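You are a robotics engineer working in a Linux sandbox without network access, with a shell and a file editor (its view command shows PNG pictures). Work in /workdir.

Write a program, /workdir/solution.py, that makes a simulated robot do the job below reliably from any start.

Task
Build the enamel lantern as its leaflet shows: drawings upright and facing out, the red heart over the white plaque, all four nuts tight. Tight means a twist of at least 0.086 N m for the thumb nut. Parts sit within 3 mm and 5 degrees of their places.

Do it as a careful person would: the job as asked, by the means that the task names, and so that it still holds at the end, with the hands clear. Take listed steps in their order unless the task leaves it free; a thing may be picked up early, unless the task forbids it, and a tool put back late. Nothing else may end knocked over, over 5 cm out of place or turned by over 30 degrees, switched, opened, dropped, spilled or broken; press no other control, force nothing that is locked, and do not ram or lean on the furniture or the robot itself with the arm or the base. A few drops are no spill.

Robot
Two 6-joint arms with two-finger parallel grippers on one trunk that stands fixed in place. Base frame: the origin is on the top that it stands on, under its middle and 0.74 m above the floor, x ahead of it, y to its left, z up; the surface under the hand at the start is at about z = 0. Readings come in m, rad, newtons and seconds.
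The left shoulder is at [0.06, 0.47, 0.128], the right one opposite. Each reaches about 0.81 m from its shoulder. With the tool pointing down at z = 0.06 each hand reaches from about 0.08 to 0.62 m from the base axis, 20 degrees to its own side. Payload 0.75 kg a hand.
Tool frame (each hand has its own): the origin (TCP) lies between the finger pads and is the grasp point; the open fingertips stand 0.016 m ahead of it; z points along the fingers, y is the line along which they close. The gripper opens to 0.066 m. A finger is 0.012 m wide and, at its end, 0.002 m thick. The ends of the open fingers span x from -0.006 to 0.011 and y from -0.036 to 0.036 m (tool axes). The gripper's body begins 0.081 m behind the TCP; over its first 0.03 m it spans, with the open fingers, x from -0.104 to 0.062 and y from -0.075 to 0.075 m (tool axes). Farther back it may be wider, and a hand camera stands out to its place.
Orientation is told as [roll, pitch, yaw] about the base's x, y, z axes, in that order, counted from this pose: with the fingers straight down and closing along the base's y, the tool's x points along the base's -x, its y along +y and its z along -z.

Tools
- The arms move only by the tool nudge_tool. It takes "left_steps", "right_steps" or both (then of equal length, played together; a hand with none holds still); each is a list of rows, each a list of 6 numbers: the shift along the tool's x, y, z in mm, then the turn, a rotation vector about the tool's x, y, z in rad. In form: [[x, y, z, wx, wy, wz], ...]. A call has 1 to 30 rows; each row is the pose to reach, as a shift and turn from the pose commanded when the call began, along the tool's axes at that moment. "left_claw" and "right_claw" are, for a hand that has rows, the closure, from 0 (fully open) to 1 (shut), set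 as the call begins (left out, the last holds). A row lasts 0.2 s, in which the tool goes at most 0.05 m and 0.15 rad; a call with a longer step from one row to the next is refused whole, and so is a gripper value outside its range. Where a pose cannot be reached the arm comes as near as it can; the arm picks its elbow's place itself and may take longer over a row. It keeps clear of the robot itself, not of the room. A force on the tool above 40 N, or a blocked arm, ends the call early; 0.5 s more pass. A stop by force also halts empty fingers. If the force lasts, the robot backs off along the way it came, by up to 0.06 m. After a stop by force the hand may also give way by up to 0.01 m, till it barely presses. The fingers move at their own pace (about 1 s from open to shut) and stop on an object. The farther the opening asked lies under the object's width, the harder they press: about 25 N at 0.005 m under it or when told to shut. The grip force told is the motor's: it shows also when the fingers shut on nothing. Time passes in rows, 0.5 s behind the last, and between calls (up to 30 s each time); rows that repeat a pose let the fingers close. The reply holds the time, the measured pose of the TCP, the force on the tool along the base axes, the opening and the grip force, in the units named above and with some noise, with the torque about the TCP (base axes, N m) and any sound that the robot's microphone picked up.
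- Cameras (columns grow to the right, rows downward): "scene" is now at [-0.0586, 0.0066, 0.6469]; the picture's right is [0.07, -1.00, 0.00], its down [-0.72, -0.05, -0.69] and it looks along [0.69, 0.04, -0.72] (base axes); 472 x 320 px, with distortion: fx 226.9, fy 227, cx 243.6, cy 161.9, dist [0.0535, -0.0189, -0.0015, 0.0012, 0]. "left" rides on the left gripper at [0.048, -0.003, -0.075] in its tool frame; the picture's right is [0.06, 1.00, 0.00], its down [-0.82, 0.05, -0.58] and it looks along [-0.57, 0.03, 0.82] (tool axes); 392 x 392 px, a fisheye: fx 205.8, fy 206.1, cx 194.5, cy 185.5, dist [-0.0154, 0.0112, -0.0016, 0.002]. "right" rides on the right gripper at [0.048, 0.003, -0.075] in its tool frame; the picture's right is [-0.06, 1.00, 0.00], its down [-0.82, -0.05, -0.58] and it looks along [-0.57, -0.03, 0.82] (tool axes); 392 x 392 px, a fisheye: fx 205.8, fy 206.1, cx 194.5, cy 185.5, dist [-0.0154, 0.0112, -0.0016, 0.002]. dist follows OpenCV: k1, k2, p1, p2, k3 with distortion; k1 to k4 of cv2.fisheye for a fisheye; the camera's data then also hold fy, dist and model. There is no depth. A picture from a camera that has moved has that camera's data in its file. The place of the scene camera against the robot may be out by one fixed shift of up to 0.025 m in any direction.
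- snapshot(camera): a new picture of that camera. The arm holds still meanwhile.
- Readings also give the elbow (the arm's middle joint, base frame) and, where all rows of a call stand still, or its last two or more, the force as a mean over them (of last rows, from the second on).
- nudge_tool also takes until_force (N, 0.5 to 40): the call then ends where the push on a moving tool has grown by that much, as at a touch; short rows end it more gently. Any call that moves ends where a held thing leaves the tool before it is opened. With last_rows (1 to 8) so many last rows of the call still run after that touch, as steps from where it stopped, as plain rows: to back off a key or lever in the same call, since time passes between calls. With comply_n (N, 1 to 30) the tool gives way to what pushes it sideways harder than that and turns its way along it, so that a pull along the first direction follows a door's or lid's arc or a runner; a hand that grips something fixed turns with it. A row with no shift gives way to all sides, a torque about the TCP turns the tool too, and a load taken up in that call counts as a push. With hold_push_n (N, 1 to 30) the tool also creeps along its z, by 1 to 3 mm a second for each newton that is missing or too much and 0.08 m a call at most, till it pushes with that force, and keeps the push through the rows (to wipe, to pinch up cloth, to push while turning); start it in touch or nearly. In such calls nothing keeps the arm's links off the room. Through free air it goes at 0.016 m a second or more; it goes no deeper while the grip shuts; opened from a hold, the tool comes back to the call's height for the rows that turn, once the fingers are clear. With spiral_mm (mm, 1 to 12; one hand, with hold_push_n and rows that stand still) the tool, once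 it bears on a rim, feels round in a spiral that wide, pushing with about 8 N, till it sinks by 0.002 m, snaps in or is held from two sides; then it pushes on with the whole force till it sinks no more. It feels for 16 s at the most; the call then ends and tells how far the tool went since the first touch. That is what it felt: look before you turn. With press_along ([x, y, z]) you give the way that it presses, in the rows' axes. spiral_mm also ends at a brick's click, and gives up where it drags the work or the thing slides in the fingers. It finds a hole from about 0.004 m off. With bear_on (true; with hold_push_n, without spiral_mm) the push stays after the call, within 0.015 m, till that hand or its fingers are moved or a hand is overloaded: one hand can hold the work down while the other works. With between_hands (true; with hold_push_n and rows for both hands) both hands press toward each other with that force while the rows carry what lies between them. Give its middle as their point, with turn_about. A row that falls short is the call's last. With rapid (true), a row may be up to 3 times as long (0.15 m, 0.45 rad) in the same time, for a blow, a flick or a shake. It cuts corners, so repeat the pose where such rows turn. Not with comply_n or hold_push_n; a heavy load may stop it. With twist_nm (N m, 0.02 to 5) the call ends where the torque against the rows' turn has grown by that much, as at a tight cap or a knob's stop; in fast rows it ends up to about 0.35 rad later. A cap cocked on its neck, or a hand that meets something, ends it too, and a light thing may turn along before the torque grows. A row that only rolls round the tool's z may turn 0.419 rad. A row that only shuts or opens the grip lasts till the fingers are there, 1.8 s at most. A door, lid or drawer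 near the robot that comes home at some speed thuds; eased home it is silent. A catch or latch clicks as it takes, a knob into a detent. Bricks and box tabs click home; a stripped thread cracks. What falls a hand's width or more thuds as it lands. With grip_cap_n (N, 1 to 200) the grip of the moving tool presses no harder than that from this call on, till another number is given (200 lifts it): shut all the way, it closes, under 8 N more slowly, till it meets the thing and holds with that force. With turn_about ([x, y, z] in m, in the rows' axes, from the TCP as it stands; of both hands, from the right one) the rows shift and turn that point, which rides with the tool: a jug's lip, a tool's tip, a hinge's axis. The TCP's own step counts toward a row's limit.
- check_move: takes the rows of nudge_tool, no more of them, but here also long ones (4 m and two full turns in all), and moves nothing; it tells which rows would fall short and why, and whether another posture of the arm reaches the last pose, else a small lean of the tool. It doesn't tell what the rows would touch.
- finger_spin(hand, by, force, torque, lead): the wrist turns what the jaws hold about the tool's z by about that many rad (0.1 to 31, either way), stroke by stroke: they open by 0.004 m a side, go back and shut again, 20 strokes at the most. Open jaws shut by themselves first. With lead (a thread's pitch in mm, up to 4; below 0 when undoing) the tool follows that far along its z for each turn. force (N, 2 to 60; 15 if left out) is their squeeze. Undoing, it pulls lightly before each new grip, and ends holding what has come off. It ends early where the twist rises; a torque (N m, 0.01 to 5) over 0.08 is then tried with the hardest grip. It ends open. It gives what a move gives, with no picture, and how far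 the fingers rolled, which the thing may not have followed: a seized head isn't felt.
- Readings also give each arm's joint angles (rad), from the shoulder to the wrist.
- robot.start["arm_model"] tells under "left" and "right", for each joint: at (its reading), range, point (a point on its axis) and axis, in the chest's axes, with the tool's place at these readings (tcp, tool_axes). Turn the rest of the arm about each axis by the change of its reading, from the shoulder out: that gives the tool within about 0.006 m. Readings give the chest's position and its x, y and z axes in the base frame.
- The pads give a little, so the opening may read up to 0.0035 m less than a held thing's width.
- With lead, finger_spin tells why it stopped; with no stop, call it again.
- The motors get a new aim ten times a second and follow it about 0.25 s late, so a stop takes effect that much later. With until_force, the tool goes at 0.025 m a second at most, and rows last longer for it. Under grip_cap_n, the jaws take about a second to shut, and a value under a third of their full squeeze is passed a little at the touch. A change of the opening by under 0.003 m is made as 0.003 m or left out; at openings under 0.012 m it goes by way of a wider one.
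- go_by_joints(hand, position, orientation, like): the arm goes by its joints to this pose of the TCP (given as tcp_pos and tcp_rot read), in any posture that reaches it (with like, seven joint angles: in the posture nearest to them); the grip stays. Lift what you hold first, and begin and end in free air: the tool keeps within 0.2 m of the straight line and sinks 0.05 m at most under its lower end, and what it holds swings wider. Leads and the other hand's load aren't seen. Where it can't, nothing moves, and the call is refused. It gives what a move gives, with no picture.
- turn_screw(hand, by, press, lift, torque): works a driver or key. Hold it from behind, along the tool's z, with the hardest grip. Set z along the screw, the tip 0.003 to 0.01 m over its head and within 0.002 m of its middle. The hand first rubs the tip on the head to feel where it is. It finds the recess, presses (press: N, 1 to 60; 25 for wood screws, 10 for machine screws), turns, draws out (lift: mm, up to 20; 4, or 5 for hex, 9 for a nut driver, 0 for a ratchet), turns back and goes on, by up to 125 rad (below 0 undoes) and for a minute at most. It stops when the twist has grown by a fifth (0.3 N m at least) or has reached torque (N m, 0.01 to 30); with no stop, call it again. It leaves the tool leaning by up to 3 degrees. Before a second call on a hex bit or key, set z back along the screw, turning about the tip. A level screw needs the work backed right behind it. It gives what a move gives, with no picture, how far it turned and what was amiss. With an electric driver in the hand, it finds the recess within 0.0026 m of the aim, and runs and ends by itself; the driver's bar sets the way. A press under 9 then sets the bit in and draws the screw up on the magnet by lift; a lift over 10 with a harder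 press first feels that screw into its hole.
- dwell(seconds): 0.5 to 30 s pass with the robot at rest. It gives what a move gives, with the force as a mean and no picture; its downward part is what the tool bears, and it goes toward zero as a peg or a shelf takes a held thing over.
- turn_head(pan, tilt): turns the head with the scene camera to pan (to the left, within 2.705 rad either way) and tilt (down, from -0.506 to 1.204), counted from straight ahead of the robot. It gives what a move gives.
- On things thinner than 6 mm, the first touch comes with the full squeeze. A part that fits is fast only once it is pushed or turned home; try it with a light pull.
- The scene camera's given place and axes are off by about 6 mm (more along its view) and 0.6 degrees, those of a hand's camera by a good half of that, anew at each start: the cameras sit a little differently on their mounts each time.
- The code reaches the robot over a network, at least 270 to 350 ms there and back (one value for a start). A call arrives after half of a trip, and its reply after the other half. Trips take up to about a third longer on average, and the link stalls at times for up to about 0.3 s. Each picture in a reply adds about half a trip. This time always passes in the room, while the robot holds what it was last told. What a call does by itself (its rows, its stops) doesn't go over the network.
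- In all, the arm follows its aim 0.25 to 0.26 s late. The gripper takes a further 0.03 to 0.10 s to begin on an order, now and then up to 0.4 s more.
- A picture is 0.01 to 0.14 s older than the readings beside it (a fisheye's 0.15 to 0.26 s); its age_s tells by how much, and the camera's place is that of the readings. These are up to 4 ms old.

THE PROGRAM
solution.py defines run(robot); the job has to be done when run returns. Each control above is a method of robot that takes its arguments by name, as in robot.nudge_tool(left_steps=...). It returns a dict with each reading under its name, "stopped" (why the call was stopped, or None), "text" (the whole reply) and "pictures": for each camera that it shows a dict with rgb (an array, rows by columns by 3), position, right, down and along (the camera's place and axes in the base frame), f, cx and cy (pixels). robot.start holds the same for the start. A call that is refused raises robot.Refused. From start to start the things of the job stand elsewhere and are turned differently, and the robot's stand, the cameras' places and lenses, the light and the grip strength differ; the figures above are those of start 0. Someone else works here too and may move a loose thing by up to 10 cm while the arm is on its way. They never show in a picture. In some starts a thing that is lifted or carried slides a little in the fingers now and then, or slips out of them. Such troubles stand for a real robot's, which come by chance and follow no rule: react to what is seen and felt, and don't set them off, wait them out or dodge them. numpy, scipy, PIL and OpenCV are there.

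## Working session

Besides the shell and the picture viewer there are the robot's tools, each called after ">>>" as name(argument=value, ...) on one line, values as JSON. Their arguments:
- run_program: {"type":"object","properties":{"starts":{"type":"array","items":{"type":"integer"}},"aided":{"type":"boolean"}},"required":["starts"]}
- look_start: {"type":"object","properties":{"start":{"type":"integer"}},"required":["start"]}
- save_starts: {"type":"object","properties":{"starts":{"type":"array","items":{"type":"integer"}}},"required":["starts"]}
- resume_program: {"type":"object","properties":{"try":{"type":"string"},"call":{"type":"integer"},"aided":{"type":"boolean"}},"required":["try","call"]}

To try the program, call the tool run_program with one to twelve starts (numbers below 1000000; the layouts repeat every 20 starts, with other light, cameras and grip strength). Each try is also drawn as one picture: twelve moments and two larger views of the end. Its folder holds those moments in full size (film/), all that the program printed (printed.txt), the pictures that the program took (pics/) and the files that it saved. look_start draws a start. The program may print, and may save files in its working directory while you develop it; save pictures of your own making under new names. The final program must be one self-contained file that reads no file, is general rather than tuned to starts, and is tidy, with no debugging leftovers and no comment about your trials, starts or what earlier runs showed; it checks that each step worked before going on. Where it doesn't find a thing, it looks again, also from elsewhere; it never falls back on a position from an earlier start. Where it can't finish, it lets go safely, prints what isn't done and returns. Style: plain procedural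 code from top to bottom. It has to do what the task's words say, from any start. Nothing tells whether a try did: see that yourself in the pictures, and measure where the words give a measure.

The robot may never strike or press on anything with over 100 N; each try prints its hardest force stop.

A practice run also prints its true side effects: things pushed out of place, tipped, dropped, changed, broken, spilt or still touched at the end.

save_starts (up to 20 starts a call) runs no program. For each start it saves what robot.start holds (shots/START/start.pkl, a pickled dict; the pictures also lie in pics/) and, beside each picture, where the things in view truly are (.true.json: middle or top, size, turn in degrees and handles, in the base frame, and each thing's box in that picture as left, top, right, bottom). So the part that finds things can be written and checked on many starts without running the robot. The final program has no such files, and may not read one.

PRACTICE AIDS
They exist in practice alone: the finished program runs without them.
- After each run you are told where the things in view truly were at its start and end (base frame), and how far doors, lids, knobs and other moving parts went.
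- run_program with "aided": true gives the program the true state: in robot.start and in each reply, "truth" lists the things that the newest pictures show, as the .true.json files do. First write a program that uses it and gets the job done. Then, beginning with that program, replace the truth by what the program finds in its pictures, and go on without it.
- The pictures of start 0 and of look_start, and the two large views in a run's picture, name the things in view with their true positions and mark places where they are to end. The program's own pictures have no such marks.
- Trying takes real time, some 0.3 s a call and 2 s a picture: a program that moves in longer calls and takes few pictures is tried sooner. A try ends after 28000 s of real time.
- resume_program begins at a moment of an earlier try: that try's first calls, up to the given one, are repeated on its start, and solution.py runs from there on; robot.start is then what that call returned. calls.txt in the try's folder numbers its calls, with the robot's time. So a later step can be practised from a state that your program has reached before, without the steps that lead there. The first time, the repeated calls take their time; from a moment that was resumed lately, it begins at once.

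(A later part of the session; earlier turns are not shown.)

```bash
cd /workdir; cat dev/src/d_seeing.py
```

```text
# ---------------------------------------------------------------- seeing

DIM, FAINT, CLEAR = 0.3, 0.34, 0.45


def finger_points(hand, points, side):
    return (np.array(points) * MM + [0, ARMS[hand]["opening"] / 2, 0]) * [1, side, 1]


def blind_spots(pic, hand):
    """The pixels of a hand's picture that show fingers or lie outside the lens."""
    height, width = pic["rgb"].shape[:2]
    v, u = np.mgrid[:height, :width]
    mask = ((np.hypot(u - pic["cx"], v - pic["cy"]) > pic["f"]) | (v > 0.86 * height)).astype(np.uint8)
    for owner, side, piece in product(HANDS, (1, -1), FINGER_PIECES):
        P = carry(inverse(where(hand + " lens")) @ where(owner), finger_points(owner, piece, side))
        if owner == hand or P[:, 2].min() > 0:
            P = P + np.linspace(0, 0.5, 5)[:, None, None, None] * (P[:, None] - P)
            cv2.fillConvexPoly(mask, cv2.convexHull(project(pic, P.reshape(-1, 3)).round().astype(np.int32)), 1)
    return cv2.dilate(mask, np.ones((5, 5))) > 0


def prepare(camera, pic):
    """Readies a picture for measuring; its lens frame takes up the small errors that belong to it alone."""
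    if camera == "scene":
        attach("scene lens", "scene mount", from_axes(pic["position"], [pic["right"], pic["down"], pic["along"]]),
               [0.1] * 3 + [0.5] * 3)
        blind = np.zeros(pic["rgb"].shape[:2], bool)
    else:
        attach(camera + " lens", camera + " mount", np.eye(4), [0.05] * 3 + [0.6] * 3)
        blind = blind_spots(pic, camera)
    return dict(pic, lens=camera + " lens", blind=blind, image=cv2.GaussianBlur(pic["rgb"].astype(np.float32), (0, 0), 0.6))


def picture(camera):
    return prepare(camera, STATE["robot"].snapshot(camera=camera)["pictures"][camera])


def in_picture(pic, M, edges):
    """Edge points of a frame at pose M: their pixels, their normals there and how they move with the frame."""
    lens = where(pic["lens"])
    R, P = lens[:3, :3], carry(M, edges[:, :3])
    local = carry(inverse(lens), P)
    uv = project(pic, local)
    slope = np.stack([(project(pic, local + 1e-6 * R[k]) - uv) / 1e-6 for k in range(3)], 2)
    tangent = np.einsum("nij,nj->ni", slope, edges[:, 3:] @ M[:3, :3].T)
    normal = unit(tangent)[:, ::-1] * [-1, 1]
    slope = np.einsum("ni,nij->nj", normal, slope)
    return dict(uv=uv, normal=normal, slope=np.c_[slope, np.cross(P - M[:3, 3], slope)], depth=norm(local),
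                weight=np.minimum(1.5 * norm(tangent) * norm(local) / pic["f"], 1) * (local[:, 2] > 0))


def only(edges, keep):
    return {key: value[keep] for key, value in edges.items()}


def finger_edges(pic, hand):
    lines = [line(*finger_points(hand, ends, side)[::side], 2 * MM) for side in (1, -1) for ends in FINGER_EDGES]
    edges = in_picture(pic, where(hand), np.vstack(lines))
    return dict(edges, step=np.full((len(edges["uv"]), 3), -0.577))


def part_edges(pic, name):
    """The visible edge points of a part, with the step in colour that each should show."""
    poses, lens = all_poses(), where(pic["lens"])
    eye = lens[:3, 3]
    edges = outline(FRAMES[name]["solids"], carry(inverse(poses[name]), eye))
    edges = in_picture(pic, poses[name], edges)
    size = np.array(pic["blind"].shape[::-1])
    u, v = np.clip(edges["uv"].round(), 0, size - 1).astype(int).T
    edges = only(edges, (edges["uv"] > 4).all(1) & (edges["uv"] < size - 5).all(1) & (edges["weight"] > 0.2) & ~pic["blind"][v, u])
    if not len(edges["uv"]):
        return dict(edges, step=np.zeros((0, 3)))
    across = np.vstack([edges["uv"] + k * edges["normal"] for k in (-1.1, -0.1, 0.1, 1.1)])
    depth, owner, colour = cast(poses, eye, rays(pic, across) @ lens[:3, :3].T)
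    tones = np.log(colour + 20).reshape(4, -1, 3)
    step, blurred = tones[2] - tones[1], tones[3] - tones[0]
    in_sight = (depth.reshape(4, -1)[1:3].max(0) > 0.995 * edges["depth"]) & (owner.reshape(4, -1)[1:3] == name).any(0)
    return only(dict(edges, step=unit(blurred)), in_sight & (norm(blurred) > 0.3) & (norm(blurred - step) < 0.7 * norm(blurred)))


def edge_peaks(image, edges, reach):
    """For each expected edge point the best steps across it: offsets in pixels and strengths up to 1."""
    s = np.arange(-reach - 1, reach + 1.01, 0.5)
    normal = edges["normal"]
    grid = edges["uv"][:, None] + s[:, None] * normal[:, None]
    profile = 0
    for k in (-1, 0, 1):
        q = (grid + k * normal[:, None, ::-1] * [1, -1]).astype(np.float32)
        profile = profile + cv2.remap(image, q[..., 0], q[..., 1], cv2.INTER_CUBIC, borderMode=cv2.BORDER_REPLICATE) / 3
    shade = edges["step"].mean(1, keepdims=True)
    hue = edges["step"] - shade
    rise = profile[:, 2:] - profile[:, :-2]
    tint = norm(np.cross(profile[:, 2:], profile[:, :-2])) / (cv2.blur(norm(profile), (13, 1))[:, 1:-1] + 1)
    size = np.hypot(norm(rise), tint * (1 + 6 * norm(hue)[:, None]))
    a, b, c = size[:, :-2], size[:, 1:-1], size[:, 2:]
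    offset = s[2:-2] + 0.25 * (a - c) / np.minimum(a - 2 * b + c, -1e-6)
    change = rise[:, 1:-1] / (profile[:, 2:-2] + 25)
    strength = np.hypot(1.7 * np.maximum(change.mean(2) * np.sign(shade), 0),
                        2.5 * np.maximum(np.einsum("nkc,nc->nk", change, hue / (norm(hue)[:, None] + 0.03)), 0))
    strength = np.where((b >= a) & (b > c), strength, 0)
    best = np.argsort(-strength, 1)[:, :2 + reach // 8]
    offset, strength = np.take_along_axis(offset, best, 1), np.take_along_axis(strength, best, 1)
    return np.where(strength > 0, offset, 99), strength ** 2 / (strength ** 2 + 0.06 ** 2) * edges["weight"][:, None]


def best_match(J, offset, strength, start, tries):
    """The unknowns (standard normal beforehand) that lay most edge points on a step; also weights and fits."""
    count, size = J.shape
    X = np.vstack([start, RANDOM.normal(size=(tries, size)) * RANDOM.uniform(0.3, 1.6, (tries, 1))])
    wide = ((3, 40), (2.5, 30), (2, 20), (1.5, 15), (1.1, 10), (0.8, 8)) if tries else ()
    rows = np.arange(count)
    offset, strength = offset.astype(np.float32), strength.astype(np.float32)
    for width, keep in wide + ((0.8, 5), (0.6, 3), (0.5, 1), (0.5, 1), (0.5, 1)):
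        fits = strength / (1 + ((offset - (X @ J.T).astype(np.float32)[..., None]) / width) ** 2)
        top = fits.max(2)
        i = np.argsort(0.5 * (X * X).sum(1) - top.sum(1))[:keep]
        pick = fits[i].argmax(2)
        weight = top[i] ** 2 / np.maximum(strength[rows, pick], 1e-6) / width ** 2 / 4
        X = np.linalg.solve((J.T * weight[:, None]) @ J + np.eye(size), ((weight * offset[rows, pick]) @ J)[..., None])[..., 0]
    return X[0], weight[0], top[i[0]]


def shape_doubt(pic, name):
    """The covariance of a part's seeming pose that comes of the errors in its outline."""
    size = max([solid["half"].max() for solid in FRAMES[name]["solids"]], default=np.inf)
    depth = difference(where(name), where(pic["lens"])) * [1, 1, 1, 0, 0, 0] * 0.2 * MM / size
    return np.outer(depth, depth) + np.diag((np.array([0.08] * 3 + [0.7] * 3) * MM) ** 2)


def measure(pic, *names, least=CLEAR):
    """Lays parts (or a hand's fingers) on the picture. Returns the share of their edges that fit, and learns from it if that is enough."""
    H = np.vstack([relative(name, pic["lens"]) for name in names])
    shared = STATE["cov"] @ H.T
    root = np.linalg.cholesky(H @ shared + block_diag(*[shape_doubt(pic, name) for name in names]))
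    gain = np.linalg.solve(root, shared.T).T
    before, x, due, score = STATE["mean"].copy(), np.zeros(len(H)), 0.0, 0.0
    for most, tries in ((36, 500), (5, 30), (2, 0)):
        parts = [finger_edges(pic, name) if name in ARMS else part_edges(pic, name) for name in names]
        edges = {key: np.concatenate([part[key] for part in parts]) for key in parts[0]}
        if len(edges["uv"]) < 10:
            STATE["mean"] = before
            return 0.0
        J = block_diag(*[part["slope"] for part in parts]) @ root
        reach = int(np.clip(3.5 * np.percentile(norm(J), 90) + 2, 2, most))
        offset, strength = edge_peaks(pic["image"], edges, reach)
        x, weight, top = best_match(J, offset + (J @ x)[:, None], strength, x, min(tries, 4 * reach * reach))
        STATE["mean"] = before + gain @ x
        due = max(0.85 * due, edges["weight"].sum())
        score = top.sum() / due
    if score < least:
        STATE["mean"] = before
    else:
        STATE["cov"] -= gain @ (np.eye(len(H)) - np.linalg.inv(J.T * weight @ J + np.eye(len(H)))) @ gain.T
    return score


def patches(pic, name):
    """Places where the picture, laid flat, shows a patch like the part's, the clearest first."""
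    z, height, radius, contrast = LOOKS[kind(name)]
    x, y = np.mgrid[0.0:0.58:0.0025, -0.5:0.55:0.0025]
    points = np.dstack([x, y, (z + height) * MM + 0 * x])
    uv = project(pic, carry(inverse(where(pic["lens"])), points)).astype(np.float32)
    c = np.log(pic["image"] + 12)
    layers = np.dstack([c[..., 1], c[..., 0] - c[..., 1], c[..., 1] - c[..., 2], np.ones_like(c[..., 0])])
    flat = cv2.remap(layers * ~pic["blind"][..., None], uv[..., 0], uv[..., 1], cv2.INTER_LINEAR)
    length = 22 * (name in ENAMELS)
    n = int((1.5 * radius + 6 + length) / 2.5)
    dx, dy = 2.5 * np.abs(np.mgrid[-n:n + 1, -n:n + 1])
    d = np.hypot(dx, np.maximum(dy - length, 0))
    inner, outer = [cv2.filter2D(flat, -1, zone / zone.sum()) for zone in (d < radius, (d > 1.15 * radius + 3) & (d <= 1.5 * radius + 6))]
    seen = (inner / (inner[..., 3:] + 1e-6) - outer / (outer[..., 3:] + 1e-6))[..., :3] / [0.1, 0.035, 0.04]
    wanted = np.array(contrast) / [0.1, 0.035, 0.04]
    amount = seen @ wanted / (wanted @ wanted)
    fit = np.minimum(amount, 0.8 + 0.2 * amount) - 0.8 * norm(seen - amount[..., None] * wanted) / norm(wanted)
    fit = np.where((inner[..., 3] > 0.7) & (outer[..., 3] > 0.5), fit, 0)
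    peaks = (fit >= cv2.dilate(fit, np.ones((n, n)))) & (fit > 0.25)
    order = np.argsort(-fit[peaks])[:30]
    return points[peaks][order] - [0, 0, height * MM], fit[peaks][order]


def suppose(pic, name, M):
    """Sets a part down at about this pose, as seen from the picture's lens."""
    turn = [0, 0, 0] if kind(name) in ROUND else [0, 50 * (name in ENAMELS), 80]
    attach(name, None, M, [100, 100, 3 if kind(name) in ROUND else 0.5] + turn)
    FRAMES[name]["solids"] = RACKED.get(name, SHAPES[kind(name)])
    observe(relative(name, pic["lens"])[:2], np.zeros(2), [4 + LOOKS[kind(name)][1] / 4] * 2)


def find(pic, name):
    """Seeks a part anywhere in the picture, apart from where other parts are known to be. Tells whether it was found."""
    FRAMES.get(name, {}).update(solids=[])
    others = {other: M for other, M in all_poses().items() if other in PARTS and FRAMES[other]["parent"] != name}
    eye = where(pic["lens"])[:3, 3]
    least = 0.65 if name in NUTS else 0.38
    best, most = None, 0.0
    for spot, clearness in zip(*patches(pic, name)):
        middle = spot + [0, 0, LOOKS[kind(name)][1] * MM]
        nearby = unit(middle + np.r_[np.zeros((1, 3)), 0.005 * np.eye(3)[:2], -0.005 * np.eye(3)[:2]] - eye)
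        if (cast(others, eye, nearby)[1] != "table").sum() > 2 or clearness < most:
            continue
        suppose(pic, name, pose(spot))
        before = remember()
        score = measure(pic, name, least=0)
        if score > least and score ** 2 * clearness > most and all(norm(M[:2, 3] - where(name)[:2, 3]) > 0.016 for M in others.values()):
            best, most = upright(*where(name)[:2, 3], spot[2], heading(where(name))), score ** 2 * clearness
        recall(before)
        FRAMES[name]["solids"] = []
    if best is not None:
        suppose(pic, name, best)
        measure(pic, name, least=least)
    return best is not None


def follow_up(pic, names, loose, little, much, least=CLEAR):
    """Measures parts whose frame (loose) has shifted by a little since the last look, or perhaps by much or by more."""
    fade(loose, 1, little)
    before = remember()
    best, after = measure(pic, *names, least=min(least, FAINT)), remember()
    for times in (1, 3):
        if times == 1 or best < 0.62:
            recall(before)
            fade(loose, 1, np.array(much) * times)
            score = measure(pic, *names, least=least)
            if score > max(best + 0.04, least):
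                best, after = score, remember()
    recall(after)
    return best
```

```bash
cd /workdir; cat dev/src/e_arms.py dev/src/f_survey.py
```

```text
# ---------------------------------------------------------------- moving the arms

JOINTS = [0, 1, 3, 4, 5, 6]
SHOULDER = np.eye(6)[1]
DOWN = np.diag([-1.0, 1, -1])
OPEN = 0.066
FRICTION = np.array([5, 10, 5, 2, 1.5, 3]) * MM
BACK_OFF = np.array([12, -16, -16, -16, 20, 16]) * MM
SLACK = np.array([0.4] * 3 + [1.5] * 3)
ROLL_SLACK = np.array([0, 0, 0, 1.5, 1.5, 0])


def read_pose(reading, hand):
    return pose(reading[hand + "_tcp_pos"], Rotation.from_euler("xyz", reading[hand + "_tcp_rot"]).as_matrix() @ DOWN)


def take_reading(reading):
    STATE["reading"] = reading
    for hand, arm in ARMS.items():
        q = np.array(reading[hand + "_joint angles"])[JOINTS]
        exact = solve(forward, hand, read_pose(reading, hand), q)
        q = q if exact is None or np.abs(exact - q).max() > 0.05 else exact
        kept = np.exp(-norm(q - arm.get("q", q)) / 0.8 - min(20 * norm(q - arm.get("q", q)), 0.2))
        fade(hand, kept, (SLACK + ROLL_SLACK * abs(q[5])) * np.sqrt(1 - kept ** 2))
        arm.update(q=q, opening=reading[hand + "_opening"])


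def set_up(robot):
    start = robot.start
    FRAMES.clear()
    STATE.update(robot=robot, mean=np.zeros(0), cov=np.zeros((0, 0)))
    attach("trunk", None, np.eye(4), np.zeros(6))
    attach("scene mount", None, np.eye(4), [12, 12, 12, 8, 8, 8])
    chest = from_axes(start["chest position"], start["chest axes"])
    for hand, side in zip(HANDS, (1, -1)):
        model = start["arm_model"][hand]
        ARMS[hand] = dict(axes=unit(np.array(model["axis"])[JOINTS]) @ chest[:3, :3].T,
                          points=carry(chest, np.array(model["point"])[JOINTS]), at=np.array(model["at"])[JOINTS],
                          range=np.array(model["range"])[JOINTS], tool=chest @ from_axes(model["tcp"], model["tool_axes"]),
                          slot=reserve([15, 10, 10, 50, 40, 60, 15, 15, 5, 5, 4, 6, 6]), side=side, aim=read_pose(start, hand),
                          lag=np.c_[np.zeros(6), FRICTION], lag_cov=np.eye(2) * (FRICTION / 3)[:, None, None] ** 2, held=None)
        attach(hand, None, np.eye(4), SLACK)
        axes = [(0.05996 * side, 0.9982, 0), (-0.8167, 0.04912 * side, -0.57494), (-0.57391, 0.03438 * side, 0.8182)]
        attach(hand + " mount", hand, from_axes((0.048, -0.00288 * side, -0.075), axes), [3.5, 3.5, 3.5, 5, 5, 5])
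    take_reading(start)


def lose(hand):
    name, ARMS[hand]["held"] = ARMS[hand]["held"], None
    FRAMES[name].update(parent=None, solids=[])
    raise RuntimeError("the %s is no longer in the %s hand" % (kind(name), hand))


def play(hand, aims, **options):
    """Runs the tool through these aims, which are poses as the motors read them. Tells whether nothing stopped it."""
    arm = ARMS[hand]
    rows = [arm["aim"]]
    for M in aims:
        start, step = rows[-1], difference(M, rows[-1])
        n = int(max(norm(step[:3]) / 0.048, norm(step[3:]) / 0.13)) + 1
        rows += [shifted(start, step * k / n) for k in range(1, n + 1)]
    for i in range(1, len(rows), 20):
        steps = [(difference(inverse(arm["aim"]) @ M, np.eye(4)) * [1000, 1000, 1000, 1, 1, 1]).tolist() for M in rows[i:i + 20]]
        reading = STATE["robot"].nudge_tool(**{hand + "_steps": steps}, **options)
        take_reading(reading)
        arm["aim"] = rows[i:i + 20][-1]
        stopped = reading["stopped"] or any("out of reach" in key for key in reading)
        for halted in HANDS if "blocked" in str(stopped) else [hand] if stopped else []:
            ARMS[halted]["aim"] = read_pose(reading, halted)
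        if arm["held"] and ("left the tool" in str(stopped) or arm["opening"] / MM < GRIPS[kind(arm["held"])]["width"] - 8):
            lose(hand)
        if stopped:
            return False
    return True


def follow(hand, path, learn=True, rest=True, **options):
    """Takes the joints along a path. Each is aimed past it by its sag and its friction, which are learnt in free air.

    With rest, the aim goes back to the middle of the friction band at the end, so that the joints do not creep on.
    """
    arm = ARMS[hand]
    start, path = arm["q"], np.array(path)
    ways = np.clip(np.diff(np.vstack([start, path]), axis=0) / 2e-4, -1, 1)
    aims = list(path + arm["lag"][:, 0] + arm["lag"][:, 1] * ways)
    aims += [aims[-1], aims[-1], path[-1] + arm["lag"][:, 0]] if rest else []
    done = play(hand, [forward(hand, q)[0] for q in aims], **options)
    moved = min(norm(path[-1] - start), 0.6) + 0.01
    arm["lag_cov"] += np.diag([0.015 ** 2, 0.001 ** 2]) * moved ** 1.5
    for j in np.flatnonzero(np.abs(ways[-1]) == 1) if done and learn and rest else ():
        shared = arm["lag_cov"][j] @ [1, ways[-1, j]]
        gain = shared / (shared @ [1, ways[-1, j]] + 0.0025 ** 2)
        arm["lag"][j] += gain * np.clip(path[-1, j] - arm["q"][j], -0.025, 0.025)
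        arm["lag_cov"][j] -= np.outer(gain, shared)
    return done


def joints_for(hand, goal, near=None):
    """Joint angles that truly bring the tool to the goal, or None where they would come too near their limits."""
    arm = ARMS[hand]
    if near is None:
        out = goal[:2, 3] - 0.2 * goal[:2, 2] - arm["points"][0, :2]
        bearing = np.arctan2(out[1], out[0])
        near = np.array([-arm["side"] * bearing, 0.3, 1.2, 0, 1.4, arm["side"] * wrapped(heading(goal @ pose(R=DOWN)) - bearing)])
    error = STATE["mean"][FRAMES[hand]["slot"]]
    q = solve(true_forward, hand, goal @ inverse(pose(error[:3], rot(error[3:]))), near)
    low, high = arm["range"].T + [[0.1, 0.1, 0.37, 0.1, 2.0, 0.08], [-0.08] * 6]
    return q if q is not None and (low < q).all() and (q < high).all() else None


def reach(hand, goal, near=None):
    q = joints_for(hand, goal, near)
    if q is None:
        raise RuntimeError("the %s hand cannot reach %s" % (hand, goal[:3, 3].round(3)))
    return q


def glide(hand, goal, pace=0.008, **options):
    """Moves the tool along a straight line, at most this far in a row and more slowly at both ends."""
    start, path = where(hand), [ARMS[hand]["q"]]
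    step = difference(goal, start)
    n = int(1.5 * max(norm(step[:3]) / pace, norm(step[3:]) / 0.1)) + 1
    for t in ease(np.arange(1, n + 1) / n):
        path.append(reach(hand, shifted(start, step * t), path[-1]))
    return follow(hand, path[1:], **options)


def settle(hand, goal):
    """Backs every joint off, which lifts the tool, and eases it in at the goal: joints that stick cannot make small steps."""
    q = reach(hand, goal, ARMS[hand]["q"])
    follow(hand, [q + BACK_OFF * share for share in (0.7, 1, 0.8, 0.6, 0.45, 0.3, 0.2, 0.12, 0.06, 0.02, 0)])


def dip_way(hand, name):
    """How a held part moves, for each metre down, and how far the shoulder turns for that."""
    way = at_point(forward(hand, ARMS[hand]["q"])[1], where(name)[:3, 3])[:, 1]
    return -way / way[2], -1 / way[2]


def dip(hand, name, depth):
    """Lowers a held part by the shoulder alone, so that the other joints stay stuck where they are."""
    turn = SHOULDER * dip_way(hand, name)[1] * depth
    follow(hand, [ARMS[hand]["q"] + turn * t for t in np.linspace(0, 1, int(abs(depth) / 0.002) + 2)[1:]], learn=False)


def roll(hand, angle, step=0.4, **options):
    """Turns the tool about its own axis. Returns why it was stopped, if it was."""
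    arm, n = ARMS[hand], int(abs(angle) / step) + 1
    rows = [[0, 0, 0, 0, 0, float(angle * k / n)] for k in range(1, n + 1)]
    reading = STATE["robot"].nudge_tool(**{hand + "_steps": rows}, **options)
    take_reading(reading)
    arm["aim"] = read_pose(reading, hand) if reading["stopped"] else arm["aim"] @ upright(0, 0, 0, angle)
    return reading["stopped"]


def roll_angle(hand, q):
    """The last joint's angle, counted in the sense that tightens a nut."""
    M, J = forward(hand, q)
    return q[5] * np.sign(J[3:, 5] @ M[:3, 2])


def set_opening(hand, opening, squeeze=200):
    closure = float(np.clip(1 - opening / OPEN, 0, 1))
    play(hand, [ARMS[hand]["aim"]] * 5, grip_cap_n=squeeze, **{hand + "_claw": closure})


def hand_points(opening):
    """Points on the hand's fingers, camera and body, in the tool's axes."""
    fingers = np.array([a + (b - a) * t for piece in np.array(FINGER_PIECES) for i, a in enumerate(piece) for b in piece[:i]
                        for t in np.linspace(0, 1, int(norm(b - a) / 8) + 2)]) + [0, opening / MM / 2, 0]
    rail, back, camera = np.mgrid[-38:33:7, -75:76:7.5, -111:-80:30], np.mgrid[-104:-38:7, -28:29:7, -111:-85:25], np.mgrid[35:66:6, -18:19:6, -68:-67]
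    return np.vstack([fingers, fingers * [1, -1, 1]] + [grid.reshape(3, -1).T for grid in (rail, back, camera)]) * MM


def arm_points(hand, q, opening):
    """Points on the hand, and on the middle line of the wrist and the forearm."""
    M, J = forward(hand, q)
    elbow, wrist = [np.linalg.lstsq(np.vstack([np.cross(np.eye(3), J[3:, j]).T for j in pair]), J[:3, pair].T.ravel(), rcond=None)[0]
                    for pair in ([2, 3], [4, 5])]
    return carry(M, hand_points(opening)), np.vstack([np.linspace(carry(M, (0, 0, -0.11)), wrist, 8), np.linspace(wrist, elbow, 16)])


def clearance(points, poses):
    """The least distance from these points to the table and to the parts at these poses."""
    least = points[:, 2].min()
    for name, M in poses.items():
        near = carry(inverse(M), points[norm(points[:, :2] - M[:2, 3]) < 0.13])
        least = min([least] + [distance(solid, near).min() for solid in FRAMES[name]["solids"] if len(near)])
    return least


def moving_points(hand, opening):
    """Points on the hand and on the underside of what it holds, in the tool's axes."""
    points, name = [hand_points(opening)], ARMS[hand]["held"]
    for solid in FRAMES[name]["solids"] if name else ():
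        grid = solid["middle"] + solid["half"] * np.mgrid[-1:1:9j, -1:1:9j, -1:0].reshape(3, -1).T
        points.append(carry(inverse(where(hand)) @ where(name), np.vstack([solid["edges"][:, :3], grid[distance(solid, grid) < 0.001]])))
    return np.vstack(points)


def travel(hand, goal, opening=None, **options):
    """Swings the arm to the goal, lifted by the shoulder where the hand or what it holds needs the room."""
    arm = ARMS[hand]
    start, end = arm["q"], reach(hand, goal)
    poses = {name: M for name, M in all_poses().items() if name != arm["held"]}
    points = moving_points(hand, max(arm["opening"], opening or 0))
    ends = [(M[:3, 3], 0.8 * clearance(carry(M, points), poses)) for M in (where(hand), goal)]
    n = int(1.5 * np.abs((end - start) * [0.5, 0.5, 0.4, 0.35, 0.35, 0.33]).max() / 0.045) + 2
    rows, between = np.arange(-12, n + 13), np.arange(1, 4 * n) / 4
    path, need = [start + np.outer(ease(t / n), end - start) for t in (rows, between)], np.zeros(len(between))
    for i, q in enumerate(path[1]):
        room = min([0.028] + [gap + 0.3 * norm(true_forward(hand, q)[0][:3, 3] - place) for place, gap in ends])
        while need[i] < 0.55 and clearance(carry(true_forward(hand, q - need[i] * SHOULDER)[0], points), poses) < room:
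            need[i] += 0.02
    lift = np.maximum(need - 0.05 * np.maximum(np.abs(between - rows[:, None]) - 1, 0), 0).max(1)
    keep = np.r_[lift[:13] > 0, np.ones(n, bool), lift[n + 12:-1] > 0]
    if opening:
        options[hand + "_claw"] = 1 - opening / OPEN
    if not follow(hand, (path[0] - lift[:, None] * SHOULDER)[keep], **options):
        raise RuntimeError("the %s arm was stopped on its way" % hand)


def rise(hand, height, pace=0.008):
    """Lifts the tool straight up, or by the shoulder alone where the arm is too stretched for that."""
    if all(joints_for(hand, raised(where(hand), h), ARMS[hand]["q"]) is not None for h in (0, height)):
        glide(hand, raised(where(hand), height), pace)
    else:
        dip(hand, hand, -height)


def tool_pose(x, y, z, yaw=0.0, lean=0.0):
    """The tool pointing down and turned by yaw; with lean, its camera's side is the lower one."""
    return pose((x, y, z), rot((0, 0, yaw)) @ rot((0, -lean, 0)) @ DOWN)


def park(hand):
    x, y, _ = ARMS[hand]["points"][0]
    ARMS[hand]["watching"] = False
    if norm(where(hand)[:2, 3] - [x + 0.25, y]) > 0.03:
        travel(hand, tool_pose(x + 0.25, y, 0.26), rest=False)
# ---------------------------------------------------------------- finding the kit

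def known(name):
    return bool(FRAMES.get(name, {}).get("solids"))


def fitted(name):
    return FRAMES.get(name, {}).get("parent") == "base"


def loose_parts():
    return [name for name in PARTS[1:] if not FRAMES.get(name, {}).get("parent")]


def look_round(wanted):
    """Finds all loose parts anew from the head. What is wanted and not seen from there, the hands look for."""
    for hand in HANDS:
        park(hand)
    pic = picture("scene")
    for name in loose_parts():
        FRAMES.get(name, {}).update(solids=[])
    if not known("base") or see_lantern(pic, SHOVED) < CLEAR and not any(map(fitted, POSTS)):
        find(pic, "base")
    for name in loose_parts():
        find(pic, name)
    for x, y in ((0.2, 0.12), (0.35, 0.15), (0.3, 0.33), (0.15, 0.25)):
        for hand in HANDS:
            if all(known(name) for name in wanted):
                return
            travel(hand, tool_pose(x, y * ARMS[hand]["side"], 0.2, -0.8 * ARMS[hand]["side"], -0.2))
            pic = picture(hand)
            for name in wanted:
                known(name) or find(pic, name)
            park(hand)


def look_for(wanted):
    for _ in range(3):
        look_round(wanted)
        if all(map(known, wanted)):
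            return
    raise RuntimeError("nowhere to be seen: " + ", ".join(kind(name) for name in wanted if not known(name)))


def survey():
    """Finds the parts, then takes the measure of both arms on the base and its neighbours."""
    for hand in HANDS:
        measure(prepare(hand, STATE["robot"].start["pictures"][hand]), hand)
    for hand in HANDS:
        park(hand)
        for opening in (0.02, OPEN):
            set_opening(hand, opening)
            measure(picture(hand), hand)
    look_for(["base", "frame", *ENAMELS, *POSTS])
    for hand in HANDS:
        x, y, _ = where("base")[:3, 3]
        side = ARMS[hand]["side"]
        for dx, dy, z, yaw, lean in ((0, 0.06, 0.2, -0.9, 0.2), (0.02, 0.14, 0.16, 0.0, 0.0), (0, 0.06, 0.15, -1.57, 0.4)):
            travel(hand, tool_pose(x + dx, y + side * dy, z, side * yaw, lean))
            pic = picture(hand)
            for name in ("base", "frame", *POSTS):
                measure(pic, name, least=0.55)
        park(hand)
    turn, STATE["board"] = heading(where("base")), where("base")
    for rack, parts in (("stand", POSTS), ("rack", ENAMELS), ("cradle", ["frame"])):
        attach(rack, None, upright(*np.mean([where(name)[:3, 3] for name in parts], 0), turn), np.zeros(6))
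```

```bash
cd /workdir; cat dev/src/g_handling.py
```

```text
# ---------------------------------------------------------------- taking a part

STILL = [0.05, 0.05, 0, 0, 0, 0.5]
MOVED = [4, 4, 0, 0, 0, 50]
SHOVED = [10, 10, 0, 0, 0, 70]
TIPPED = [4, 4, 2, 70, 70, 0]
LIFTED = [0.5, 0.5, 2.5, 15, 15, 10]
CREEP = [0.1, 0.02, 0.1, 0.7, 3, 0.7]
SLIP = [2, 0.05, 2, 2, 80, 2]
SLIDE = [2, 0.05, 2, 2, 10, 2]


def grip_on(name, turn, lean):
    """The tool's pose in the part's frame."""
    return upright(0, 0, 0, turn) @ tool_pose(*np.array(GRIPS[kind(name)]["at"]) * MM, 0, lean) @ pose(-PADS)


def jaws_for(name):
    return min((GRIPS[kind(name)]["width"] + (22 if name in ENAMELS else 16)) * MM, OPEN)


def effort(hand, name, tool, height):
    """What it costs to have the tool at this pose and to come down to it from that height: infinite if it cannot be."""
    out = tool[:2, 3] - ARMS[hand]["points"][0, :2]
    top = joints_for(hand, pose((*0.005 * unit(out), height)) @ tool)
    if top is None or joints_for(hand, tool, top) is None:
        return np.inf
    poses = {other: M for other, M in all_poses().items() if other not in (name, "cradle")}
    room = min(clearance(carry(raised(tool, h), hand_points(jaws_for(name))), poses) for h in (0, 0.015, 0.03))
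    strain = 0.15 * abs(top[5]) + 0.3 * abs(top[3]) + max(0.7 - top[2], 0) + 4 * max(norm(out) - 0.5, 0)
    return np.inf if room < 0.0015 else strain + 150 * max(0.008 - room, 0)


def approach_height(name, seat):
    return max(GRIPS[kind(name)]["mouth"] + 20, ROD_TOP + 12 - seat[2, 3] / MM) * MM


def plan(name, start, goal, height, more_leans=()):
    """The best hand and grip for taking a part from one pose to another, and by what angle to turn the second for them; or None."""
    rules, best, least = GRIPS[kind(name)], None, np.inf
    turns = np.array([-0.5, 0.5]) * np.pi if name in ENAMELS else np.arange(rules["turns"]) * 2 * np.pi / rules["turns"]
    for hand in HANDS:
        for rank, lean in enumerate(rules["leans"] + more_leans):
            if least < 0.5 * rank:
                continue
            take = np.array([effort(hand, name, start @ grip_on(name, turn, lean), 0.045) for turn in turns])
            if np.isinf(take.min()):
                continue
            give = np.array([effort(hand, name, goal @ grip_on(name, turn, lean), height) for turn in turns])
            a, b = [(take + give).argmin()] * 2 if name in ENAMELS else (take.argmin(), give.argmin())
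            if take[a] + give[b] + 0.5 * rank < least:
                least = take[a] + give[b] + 0.5 * rank
                best = hand, grip_on(name, turns[a], lean), upright(0, 0, 0, turns[b] - turns[a])
    return best


def look_at(hand, name):
    if follow_up(picture(hand), [name], name, STILL, TIPPED if name == "dome" else MOVED) < FAINT:
        raise RuntimeError("the %s is not where it was" % kind(name))


def come_down(name, hand, grip):
    """Brings the open hand over a part, looking at it on the way.

    A panel is all edge from above, so it is looked at from the front and then from a little beside its plane.
    """
    park(OTHER[hand])
    travel(hand, raised(where(name) @ (pose((-0.015, 0, 0)) @ grip_on(name, 0, 0.15) if name in ENAMELS else grip), 0.045), OPEN)
    look_at(hand, name)
    if name in ENAMELS:
        travel(hand, raised(where(name) @ pose((-0.024, 0, 0)) @ grip, 0.045), OPEN)
        follow_up(picture(hand), [name], name, STILL, MOVED)
    glide(hand, raised(where(name) @ grip, 0.032 if name in ENAMELS else 0.022), **{hand + "_claw": 1 - jaws_for(name) / OPEN})
    if name not in ENAMELS:
        look_at(hand, name)


def close_on(name, hand, grip):
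    rules = GRIPS[kind(name)]
    glide(hand, where(name) @ grip, pace=0.005)
    for _ in range(3):
        miss = difference(where(hand), where(name) @ grip)[:3]
        if miss[2] > 0.007:
            raise RuntimeError("the fingers came down on something beside the " + kind(name))
        if norm(miss) > 0.0016:
            settle(hand, where(name) @ grip)
    set_opening(hand, 0, rules["squeeze"])
    if abs(ARMS[hand]["opening"] / MM - rules["width"] + 1.5) > 3.5:
        raise RuntimeError("the grip on the %s is not right" % kind(name))


def take(name, hand, grip):
    """Grips a part. The pads centre it and square it up; along them it stays as it was."""
    close_on(name, hand, grip)
    held = inverse(where(hand)) @ where(name)
    attach(hand + " grip", hand, pose(PADS), [0.7, 0.2, 0.7, 6, 15, 6])
    attach(name, hand + " grip", pose(-PADS) @ shifted(held, difference(inverse(grip), held) * [0, 1, 0, 1, 0, 1]), np.zeros(6))
    FRAMES[name].update(solids=SHAPES[kind(name)], hand=hand)
    ARMS[hand].update(held=name, grip=grip)


def see_held(pic, hand):
    """Measures where a part now sits in the fingers. Returns how well it was seen.

    A panel or the frame seen edge on, and the cup against the dark base, show too little for telling that they have slid.
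    """
    name, own = ARMS[hand]["held"], pic["lens"] == hand + " lens"
    if name in ENAMELS if own else name == "frame":
        measure(pic, name, least=CLEAR if own else DIM)
        return 0.0
    dark = name == "cup" and norm(where(name)[:2, 3] - where("base")[:2, 3]) < 0.06
    return follow_up(pic, [name], hand + " grip", CREEP, CREEP if dark else SLIDE if name in NUTS else SLIP)


def pick(name, hand, grip):
    come_down(name, hand, grip)
    take(name, hand, grip)
    FRAMES[name].update(taken=where(name), turned=0.0)
    rise(hand, 0.045, 0.006)
    if name not in ENAMELS:
        see_held(picture(hand), hand)


def bring(hand, goal):
    """The tool's pose that has the held part at the goal."""
    return goal @ inverse(where(ARMS[hand]["held"])) @ where(hand)


def let_go(hand, parent, local, spread):
    """Opens the fingers on a part that now rests on its parent, and lifts the hand off it."""
    name = ARMS[hand]["held"]
    set_opening(hand, min(jaws_for(name), ARMS[hand]["opening"] + 0.012))
    attach(name, parent, local, spread)
    ARMS[hand]["held"] = None
    rise(hand, 0.025, 0.006)


def set_down(hand, spot):
    """Stands the held part on the board or the table."""
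    travel(hand, bring(hand, raised(spot, 0.04)))
    see_held(picture(hand), hand)
    glide(hand, bring(hand, raised(spot, 0.012)))
    settle(hand, bring(hand, raised(spot, 0.012)))
    glide(hand, bring(hand, raised(spot, -0.002)), pace=0.003, learn=False)
    let_go(hand, None, where(ARMS[hand]["held"]), [1, 1, 1, 0, 0, 10])


# ---------------------------------------------------------------- fitting a part

WIND, FIRST_TURN, LEAST_TURNING = 2.7, 0.6, 30
RUNNING_TWIST, PROOF_TWIST, LEAST_PROOF = 0.06, 0.14, 0.105


def seat_of(name):
    """Where a part belongs. A panel's seat follows the two posts whose grooves take it, the dome's the frame."""
    M = where("base") @ SEATS[name]
    if name == "dome":
        M[:2, 3] = where("frame")[:2, 3]
    if name not in ENAMELS:
        return M
    shifts = []
    for end in carry(M, [(0, -0.034, 0.07), (0, 0.034, 0.07)]):
        post = min(POSTS, key=lambda post: norm(where(post)[:2, 3] - end[:2]))
        shifts.append((carry(where(post) @ inverse(seat_of(post)), end) - end) @ M[:3, :3])
    return M @ upright(*np.mean(shifts, 0)[:2], 0, (shifts[0][0] - shifts[1][0]) / 0.068)


def off_seat(name):
    return difference(where(name), seat_of(name))


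def gap_to(trees, hand, q):
    """How far an arm stays from the other one, whose hand and middle line the trees hold."""
    return min(tree.query(points)[0].min() - 0.04 * (i + j) for i, tree in enumerate(trees) for j, points in enumerate(arm_points(hand, q, OPEN)))


def viewpoint(hand):
    """The best pose from which the other hand sees the held part from the side and that it reaches clear of this hand; or None."""
    name, other = ARMS[hand]["held"], OTHER[hand]
    mouth = raised(seat_of(name), GRIPS[kind(name)]["mouth"] * MM)
    low = bring(hand, raised(mouth, -0.012))
    ways = [ARMS[hand]["q"]] + [reach(hand, low @ upright(0, 0, 0, turn), ARMS[hand]["q"]) for turn in {0, FIRST_TURN * (name in NUTS)}]
    trees = [cKDTree(np.vstack(points)) for points in zip(*[arm_points(hand, q, 0.03) for q in ways])]
    poses, found = all_poses(), []
    for yaw, lean, far in product(np.arange(-2.1, 0.1, 0.26) * ARMS[other]["side"], (0.75, 0.95), (0.16, 0.18, 0.2, 0.23, 0.26)):
        M = tool_pose(0, 0, 0, yaw, lean)
        M[:3, 3] = mouth[:3, 3] - carry(M @ FRAMES[other + " mount"]["local"], (0, -0.15 * far, far))
        q = joints_for(other, M)
        if q is None or gap_to(trees, other, q) < 0.035:
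            continue
        points, middle = arm_points(other, q, OPEN)
        if clearance(points, poses) > 0.02 and clearance(middle, poses) > 0.06:
            best_way = where(hand)[:2, 1 if name in ENAMELS else 0]
            askew = np.arccos(abs(best_way @ [np.cos(yaw), np.sin(yaw)])) * (name in (*ENAMELS, *NUTS))
            found.append((max(askew, 0.3) ** 2 + 8 * far + 0.2 * abs(q[3]) + RANDOM.uniform(0, 0.2) * STATE["attempt"], q, M))
    for _, q, M in sorted(found, key=lambda item: item[0]):
        if all(gap_to(trees, other, passing) > 0.02 for passing in np.linspace(ARMS[other]["q"], q, 20)):
            return M
    return None


def watch(hand):
    view = viewpoint(hand)
    if view is not None:
        ARMS[OTHER[hand]]["watching"] = True
        travel(OTHER[hand], view, OPEN)


def see_lantern(pic, much=MOVED):
    """Measures the lantern so far. Returns how well it was seen."""
    tops = [name for name in ["frame", *NUTS] if fitted(name)] or [name for name in POSTS if fitted(name)]
    return follow_up(pic, ["base", *tops], "base", STILL, much, DIM if tops else CLEAR)


def sight(hand):
    """Measures the lantern so far and the held part in new pictures. Tells whether both were seen.

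    The frame hides the lantern from the hand that holds it.
    """
    name, lantern, part = ARMS[hand]["held"], 0.0, 0.0
    for camera in [OTHER[hand]] * ARMS[OTHER[hand]].get("watching", False) + [hand]:
        pic = picture(camera)
        if (name, camera) != ("frame", hand):
            lantern = max(lantern, see_lantern(pic))
        part = max(part, see_held(pic, hand))
    if part < FAINT and ARMS[hand]["opening"] < 0.00015:
        lose(hand)
    hidden = name == "frame" and not ARMS[OTHER[hand]].get("watching")
    return (hidden or lantern > DIM) and part > (DIM if name == "cup" else FAINT)


def line_up(hand, height):
    """Holds the part at this height, looking and correcting until a dip would take it into its seat. Tells whether it got so far."""
    name = ARMS[hand]["held"]
    rules = GRIPS[kind(name)]
    for tries in range(12):
        if not sight(hand):
            return False
        slant = dip_way(hand, name)[0] * [1, 1, 0, 0, 0, 0] * (height - rules["mouth"] * MM)
        goal = shifted(raised(seat_of(name), height), -slant)
        miss = difference(goal, where(name))
        log("line_up", name, miss * 1000, "sd", np.sqrt(np.diag(relative(name, "base") @ STATE["cov"] @ relative(name, "base").T)) * 1000)
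        aside = norm(miss[:2]) + abs(miss[5]) * SHAPES[kind(name)][0]["half"][1] * (kind(name) not in ROUND)
        if max(aside / (0.6 * rules["play"] * MM), abs(miss[2]) / 0.0025, norm(miss[3:5]) / 0.02) < 1 + 0.2 * tries and miss[2] < 0.0025:
            return True
        settle(hand, bring(hand, goal))
    return False


def gone_in(hand):
    """Looks at a part that was dipped. Tells whether it has sunk into its seat."""
    name = ARMS[hand]["held"]
    rules = GRIPS[kind(name)]
    seen = sight(hand)
    log("seen", seen, off_seat(name)[2] * 1000 - rules["mouth"], off_seat(name) * 1000, [name])
    return seen and off_seat(name)[2] < (rules["mouth"] - rules["sinks"]) * MM


def caught(hand):
    """Gives a nut that was dipped part of a turn and a light pull. Tells whether the thread held; if not, the turn is undone."""
    name = ARMS[hand]["held"]
    roll(hand, FIRST_TURN)
    low = where(hand)[2, 3]
    dip(hand, name, -0.009)
    risen, memory = where(hand)[2, 3] - low, remember()
    fade("base", 1, LIFTED)
    holds = risen < 0.0035 or sight(hand) and off_seat(name)[2] < (GRIPS["nut"]["mouth"] + 1.2) * MM
    log("seen", holds, off_seat(name)[2] * 1000 - 7, off_seat(name) * 1000, [name], difference(where("base"), STATE["board"]) * 1000)
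    recall(memory)
    if holds:
        attach(name, "base", SEATS[name] @ pose((0, 0, 0.005)), [0.2, 0.2, 1, 0, 0, 0])
        ARMS[hand]["held"] = None
        dip(hand, name, max(risen, 0) + 0.003)
    else:
        roll(hand, -FIRST_TURN - 0.15)
    return holds


def enter(hand):
    """Lines the held part up over its seat and dips it, again and again until it is seen to have gone in."""
    name = ARMS[hand]["held"]
    rules, high = GRIPS[kind(name)], approach_height(name, SEATS[name])
    mouth, sinks = rules["mouth"] * MM, rules["sinks"] * MM
    travel(hand, bring(hand, raised(seat_of(name), high)))
    if name in (*ENAMELS, "frame", *NUTS, "dome"):
        watch(hand)
    for _ in range(5):
        if sight(hand):
            glide(hand, bring(hand, raised(seat_of(name), mouth + 0.014)), pace=0.004)
            if line_up(hand, mouth + 0.0035):
                dip(hand, name, off_seat(name)[2] - mouth + sinks + 0.0047)
                log("dipped", (off_seat(name)[2] - mouth) * 1000)
                if caught(hand) if name in NUTS else gone_in(hand):
                    return park(OTHER[hand])
                log("NOT IN")
        rise(hand, high - RANDOM.uniform(0, 0.006) - off_seat(name)[2], 0.01)
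    raise RuntimeError("the %s would not enter its seat" % kind(name))


def seated(hand, name):
    """Looks at a part that was let go of. Tells whether it is down in its seat."""
    pic, spread = picture(hand), [0.5, 0.5, 0.1, 3, 3, 30 if name in POSTS else 5]
    attach(name, "base", SEATS[name], spread)
    see_lantern(pic)
    score = follow_up(pic, [name], name, np.zeros(6), [1, 1, 0, 0, 0, 0] if name == "cup" else [1, 1, 3, 30, 30, 30])
    miss = off_seat(name)
    log("placed", miss * 1000, score)
    if score > CLEAR and (miss[2] > 0.003 or norm(miss[3:5]) > 0.08 or name == "cup" and norm(miss[:2]) > 0.0022):
        return False
    attach(name, "base", SEATS[name], spread)
    measure(pic, name)
    return True


def lower(hand, name):
    """Takes a part that has entered its seat all the way down. If it hangs, it is rocked and tried again."""
    if not ARMS[hand]["held"]:
        take(name, hand, ARMS[hand]["grip"])
    for tries in range(4):
        while off_seat(name)[2] > 0.011:
            aim = max(off_seat(name)[2] - 0.025, 0.008)
            glide(hand, bring(hand, raised(seat_of(name), aim)), pace=0.005)
            log("down", off_seat(name) * 1000)
            if off_seat(name)[2] > aim + 0.004:
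                break
        height = max(off_seat(name)[2] - 0.013, -0.002)
        for turn in (0.08, -0.08, 0) if tries else (0,):
            glide(hand, bring(hand, raised(seat_of(name), height) @ upright(0, 0, 0, turn * (name in POSTS))), pace=0.002, learn=False)
        log("home", off_seat(name) * 1000)
        if off_seat(name)[2] > 0.008:
            sight(hand)
            continue
        grip = inverse(where(name)) @ where(hand)
        let_go(hand, "base", SEATS[name], np.zeros(6))
        if seated(hand, name):
            return
        take(name, hand, grip)
    raise RuntimeError("the %s would not go down" % kind(name))


def centre_on(hand, name):
    """Sets the open hand upright on a nut's rod, with the fingertips clear of the frame."""
    fade(name, 1, [0, 0, 0.8, 0, 0, 0])
    for _ in range(4):
        score = see_lantern(picture(hand))
        if score < DIM:
            raise RuntimeError("the lantern is not where it was")
        goal = tool_pose(*carry(seat_of(name), (0, 0, 0.021)), heading(where(hand) @ pose(R=DOWN)))
        miss = difference(goal, where(hand))
        log("centre", miss * 1000, "nut", off_seat(name)[:3] * 1000, score)
        if norm(miss[:2]) < 0.0018 and abs(miss[2]) < 0.0013 and norm(miss[3:]) < 0.025:
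            return
        settle(hand, goal)


def screw_down(hand, name):
    """Runs a nut down in strokes of nearly a turn until the twist rises, then tightens it with a new grip and a slow turn.

    Where the pads or the lantern give way before the full twist is reached, a smaller one will do.
    """
    arm, nut, home = ARMS[hand], FRAMES[name], False
    for _ in range(14):
        if arm["opening"] > 0.024:
            roll(hand, (0 if home else -WIND) - roll_angle(hand, arm["q"]))
            centre_on(hand, name)
            set_opening(hand, 0)
        if not 0.015 < arm["opening"] < 0.024:
            raise RuntimeError("the grip on the nut is not right")
        before = roll_angle(hand, arm["q"])
        if home:
            stopped = roll(hand, 0.65, step=0.03, twist_nm=STATE.get("proof", PROOF_TWIST))
        else:
            stopped = roll(hand, WIND - before, twist_nm=RUNNING_TWIST)
        nut["turned"] += roll_angle(hand, arm["q"]) - before
        rose = "torque" in str(stopped)
        log("stroke", nut["turned"], stopped, STATE["reading"][hand + "_ft_torque"])
        follow(hand, [arm["q"]], learn=False)
        set_opening(hand, OPEN if stopped else jaws_for(name))
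        if home and nut["turned"] > LEAST_TURNING:
            if rose:
                return
            STATE["proof"] = LEAST_PROOF
        home = rose
        if stopped:
            centre_on(hand, name)
    raise RuntimeError("the nut would not tighten")
```

```bash
cd /workdir; cat dev/src/z_run.py; cat dev/final.sh dev/build.sh
```

```text
# ---------------------------------------------------------------- the job

def steps():
    """The leaflet's steps: which parts may serve, and their seat on the base."""
    return [(["cup"], pose((0, 0, RECESS_FLOOR * MM))), (["light"], pose((0, 0, (RECESS_FLOOR + 1) * MM))),
            *[(POSTS, pose((x * MM, y * MM, POCKET_FLOOR * MM))) for x, y in CORNERS],
            *[([name], upright(0, 0, (POST_TOP - 70) * MM, side * np.pi / 2) @ pose((-PITCH * MM, 0, 0)))
              for name, side in (("yellow", 1), ("red", 0), ("blue", -1), ("green", 2))],
            (["frame"], pose((0, 0, POST_TOP * MM))),
            *[(NUTS, pose((x * MM, y * MM, FRAME_TOP * MM))) for x, y in CORNERS],
            (["dome"], pose((0, 0, (FRAME_TOP - 6) * MM)))]


def lift_clear(hand):
    rise(hand, np.clip(0.14 - where(hand)[2, 3], 0.015, 0.1), 0.02)


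def draw_base_near():
    """Slides the base toward the robot's middle if a seat is too far for its hand. It is held between its edge and its recess."""
    middle = where("base")[:2, 3]
    left, right = [ARMS[hand]["points"][0, :2] for hand in HANDS]
    if norm(middle - left) < 0.55 and norm(middle + [0, PITCH * MM] - right) < 0.572:
        return
    way = np.array([0.26, -0.01]) - middle
    grip = grip_on("base", np.pi / 2, 0)
    hand = min(HANDS, key=lambda hand: effort(hand, "base", where("base") @ grip, 0.11))
    come_down("base", hand, grip)
    close_on("base", hand, grip)
    before = where(hand)
    glide(hand, pose((*unit(way) * min(norm(way), 0.052), 0)) @ before, pace=0.004, learn=False)
    follow(hand, [ARMS[hand]["q"]], learn=False)
    FRAMES["base"]["local"] = pose(difference(where(hand), before)[:3] * [1, 1, 0]) @ FRAMES["base"]["local"]
    fade("base", 1, MOVED)
    set_opening(hand, jaws_for("base"))
    rise(hand, 0.03, 0.006)
    look_at(hand, "base")
    lift_clear(hand)


def shared_spots(name):
    """Level places that both hands reach, the roomiest first. The board's edges are left out."""
    poses, spots = {other: M for other, M in all_poses().items() if other != name}, []
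    for x, y in product(np.arange(0.09, 0.35, 0.01), np.arange(-0.1, 0.11, 0.01)):
        along = carry(inverse(STATE["board"]), (x, y, 0))[0]
        stretch = max(norm(arm["points"][0, :2] - [x, y]) for arm in ARMS.values())
        if stretch < 0.565 and along < 0.12 and abs(along + 0.112) > 0.025:
            room = min(clearance(np.array([[x, y, 0.1]]), poses), 3 * clearance(np.array([[x, y, 0.03]]), poses) - 0.01)
            spots.append((room - 0.1 * stretch, pose((x, y, 0.006 if along > -0.112 else 0.001))))
    return [M for _, M in sorted(spots, key=lambda item: -item[0])]


def pass_over(name, seat):
    """Moves a part to where the hand that reaches its seat can take it."""
    for spot in shared_spots(name)[:40:4] if kind(name) in (*ROUND, "post") else ():
        first = plan(name, where(name), spot, 0.04, (0.35, -0.35))
        if first and plan(name, spot, where("base") @ seat, approach_height(name, seat)):
            hand, grip, turn = first
            log("plan pass", name, hand, spot[:3, 3] * 1000)
            pick(name, hand, grip)
            set_down(hand, spot @ turn)
            look_at(hand, name)
            return lift_clear(hand)
    raise RuntimeError("no hand can take the %s to its seat" % kind(name))


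def clear_hands(keep):
    """Lifts both hands out of the way. With keep, a hand keeps a part that is bound for its seat; else it puts it back."""
    for hand in sorted(HANDS, key=lambda hand: not ARMS[hand].get("watching")):
        arm = ARMS[hand]
        if arm["held"]:
            rise(hand, max(0.125 - where(arm["held"])[2, 3], 0.005))
        if arm["held"] and not (keep and arm["held"] in SEATS):
            set_down(hand, FRAMES[arm["held"]]["taken"])
        if not arm["held"]:
            set_opening(hand, min(arm["opening"] + 0.01, OPEN))
            if not arm.get("watching"):
                lift_clear(hand)
        park(hand)
        if arm["held"]:
            see_held(picture(hand), hand)


def fetch(names, seat):
    """Takes up one of these parts with the hand and the grip that suit the seat. Returns its name."""
    free = [name for name in names if name in loose_parts()]
    if not any(map(known, free)):
        look_for(free[:1])
    found = sorted(filter(known, free), key=lambda name: where(name)[1, 3] * (1 if name in NUTS else -1))
    name = found[STATE["attempt"] // 2 % len(found)]
    SEATS.pop(name, None)
    for _ in range(2):
        route = plan(name, where(name), where("base") @ seat, approach_height(name, seat))
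        if route:
            hand, grip, turn = route
            SEATS[name] = seat @ turn
            if name in NUTS:
                SEATS[name] = SEATS[name] @ upright(0, 0, 0, WIND + roll_angle(hand, reach(hand, seat_of(name) @ grip)))
            log("plan", name, hand, difference(where(name) @ grip, pose(R=DOWN)) * 1000)
            pick(name, hand, grip)
            return name
        pass_over(name, seat)
    raise RuntimeError("no hand can take the %s to its seat" % kind(name))


def fit(names, seat):
    """Fits one of these parts to the seat, or goes on with the one that was begun."""
    begun = [name for name in names if name not in loose_parts() and not FRAMES[name].get("done")]
    name = begun[0] if begun else fetch(names, seat)
    hand = FRAMES[name]["hand"]
    if fitted(name):
        travel(hand, raised(where(name) @ ARMS[hand]["grip"], 0.03), jaws_for(name))
    else:
        enter(hand)
    (screw_down if name in NUTS else lower)(hand, name)
    lift_clear(hand)
    FRAMES[name]["done"] = True
    log("DONE", [name])


def persist(step, *arguments):
    """Does a step. Where something goes wrong, it clears the hands, looks round and tries again."""
    for attempt in range(7):
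        STATE["attempt"] = attempt
        try:
            if attempt:
                clear_hands(keep=attempt % 3)
                look_for(["base"])
            return step(*arguments)
        except (RuntimeError, STATE["robot"].Refused) as trouble:
            print(trouble)
            log("FAIL", trouble)
    raise RuntimeError("giving up")


def run(robot):
    set_up(robot)
    to_do = steps()
    try:
        survey()
        persist(draw_base_near)
        while to_do:
            persist(fit, *to_do[0])
            to_do.pop(0)
    except (RuntimeError, robot.Refused) as trouble:
        print(trouble)
    for _ in range(2):
        try:
            clear_hands(keep=False)
            break
        except (RuntimeError, robot.Refused) as trouble:
            print(trouble)
    print("Not done: " + ", ".join(kind(names[0]) for names, _ in to_do) if to_do else "The lantern is built.")
#!/bin/bash
# writes the self-contained program
cd /workdir/dev; bash build.sh; grep -vE '^\s*log\(' lantern.py > /workdir/solution.py; python -m pyflakes /workdir/solution.py 2>/dev/null; python -c "import ast;ast.parse(open('/workdir/solution.py').read())"; grep -n 'log(' /workdir/solution.py | grep -v np.log; wc -l /workdir/solution.py
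#!/bin/bash
cd /workdir/dev; first=1; : > lantern.py
for f in src/*.py; do [ $first = 1 ] || printf '\n\n' >> lantern.py; first=0; cat $f >> lantern.py; done
```

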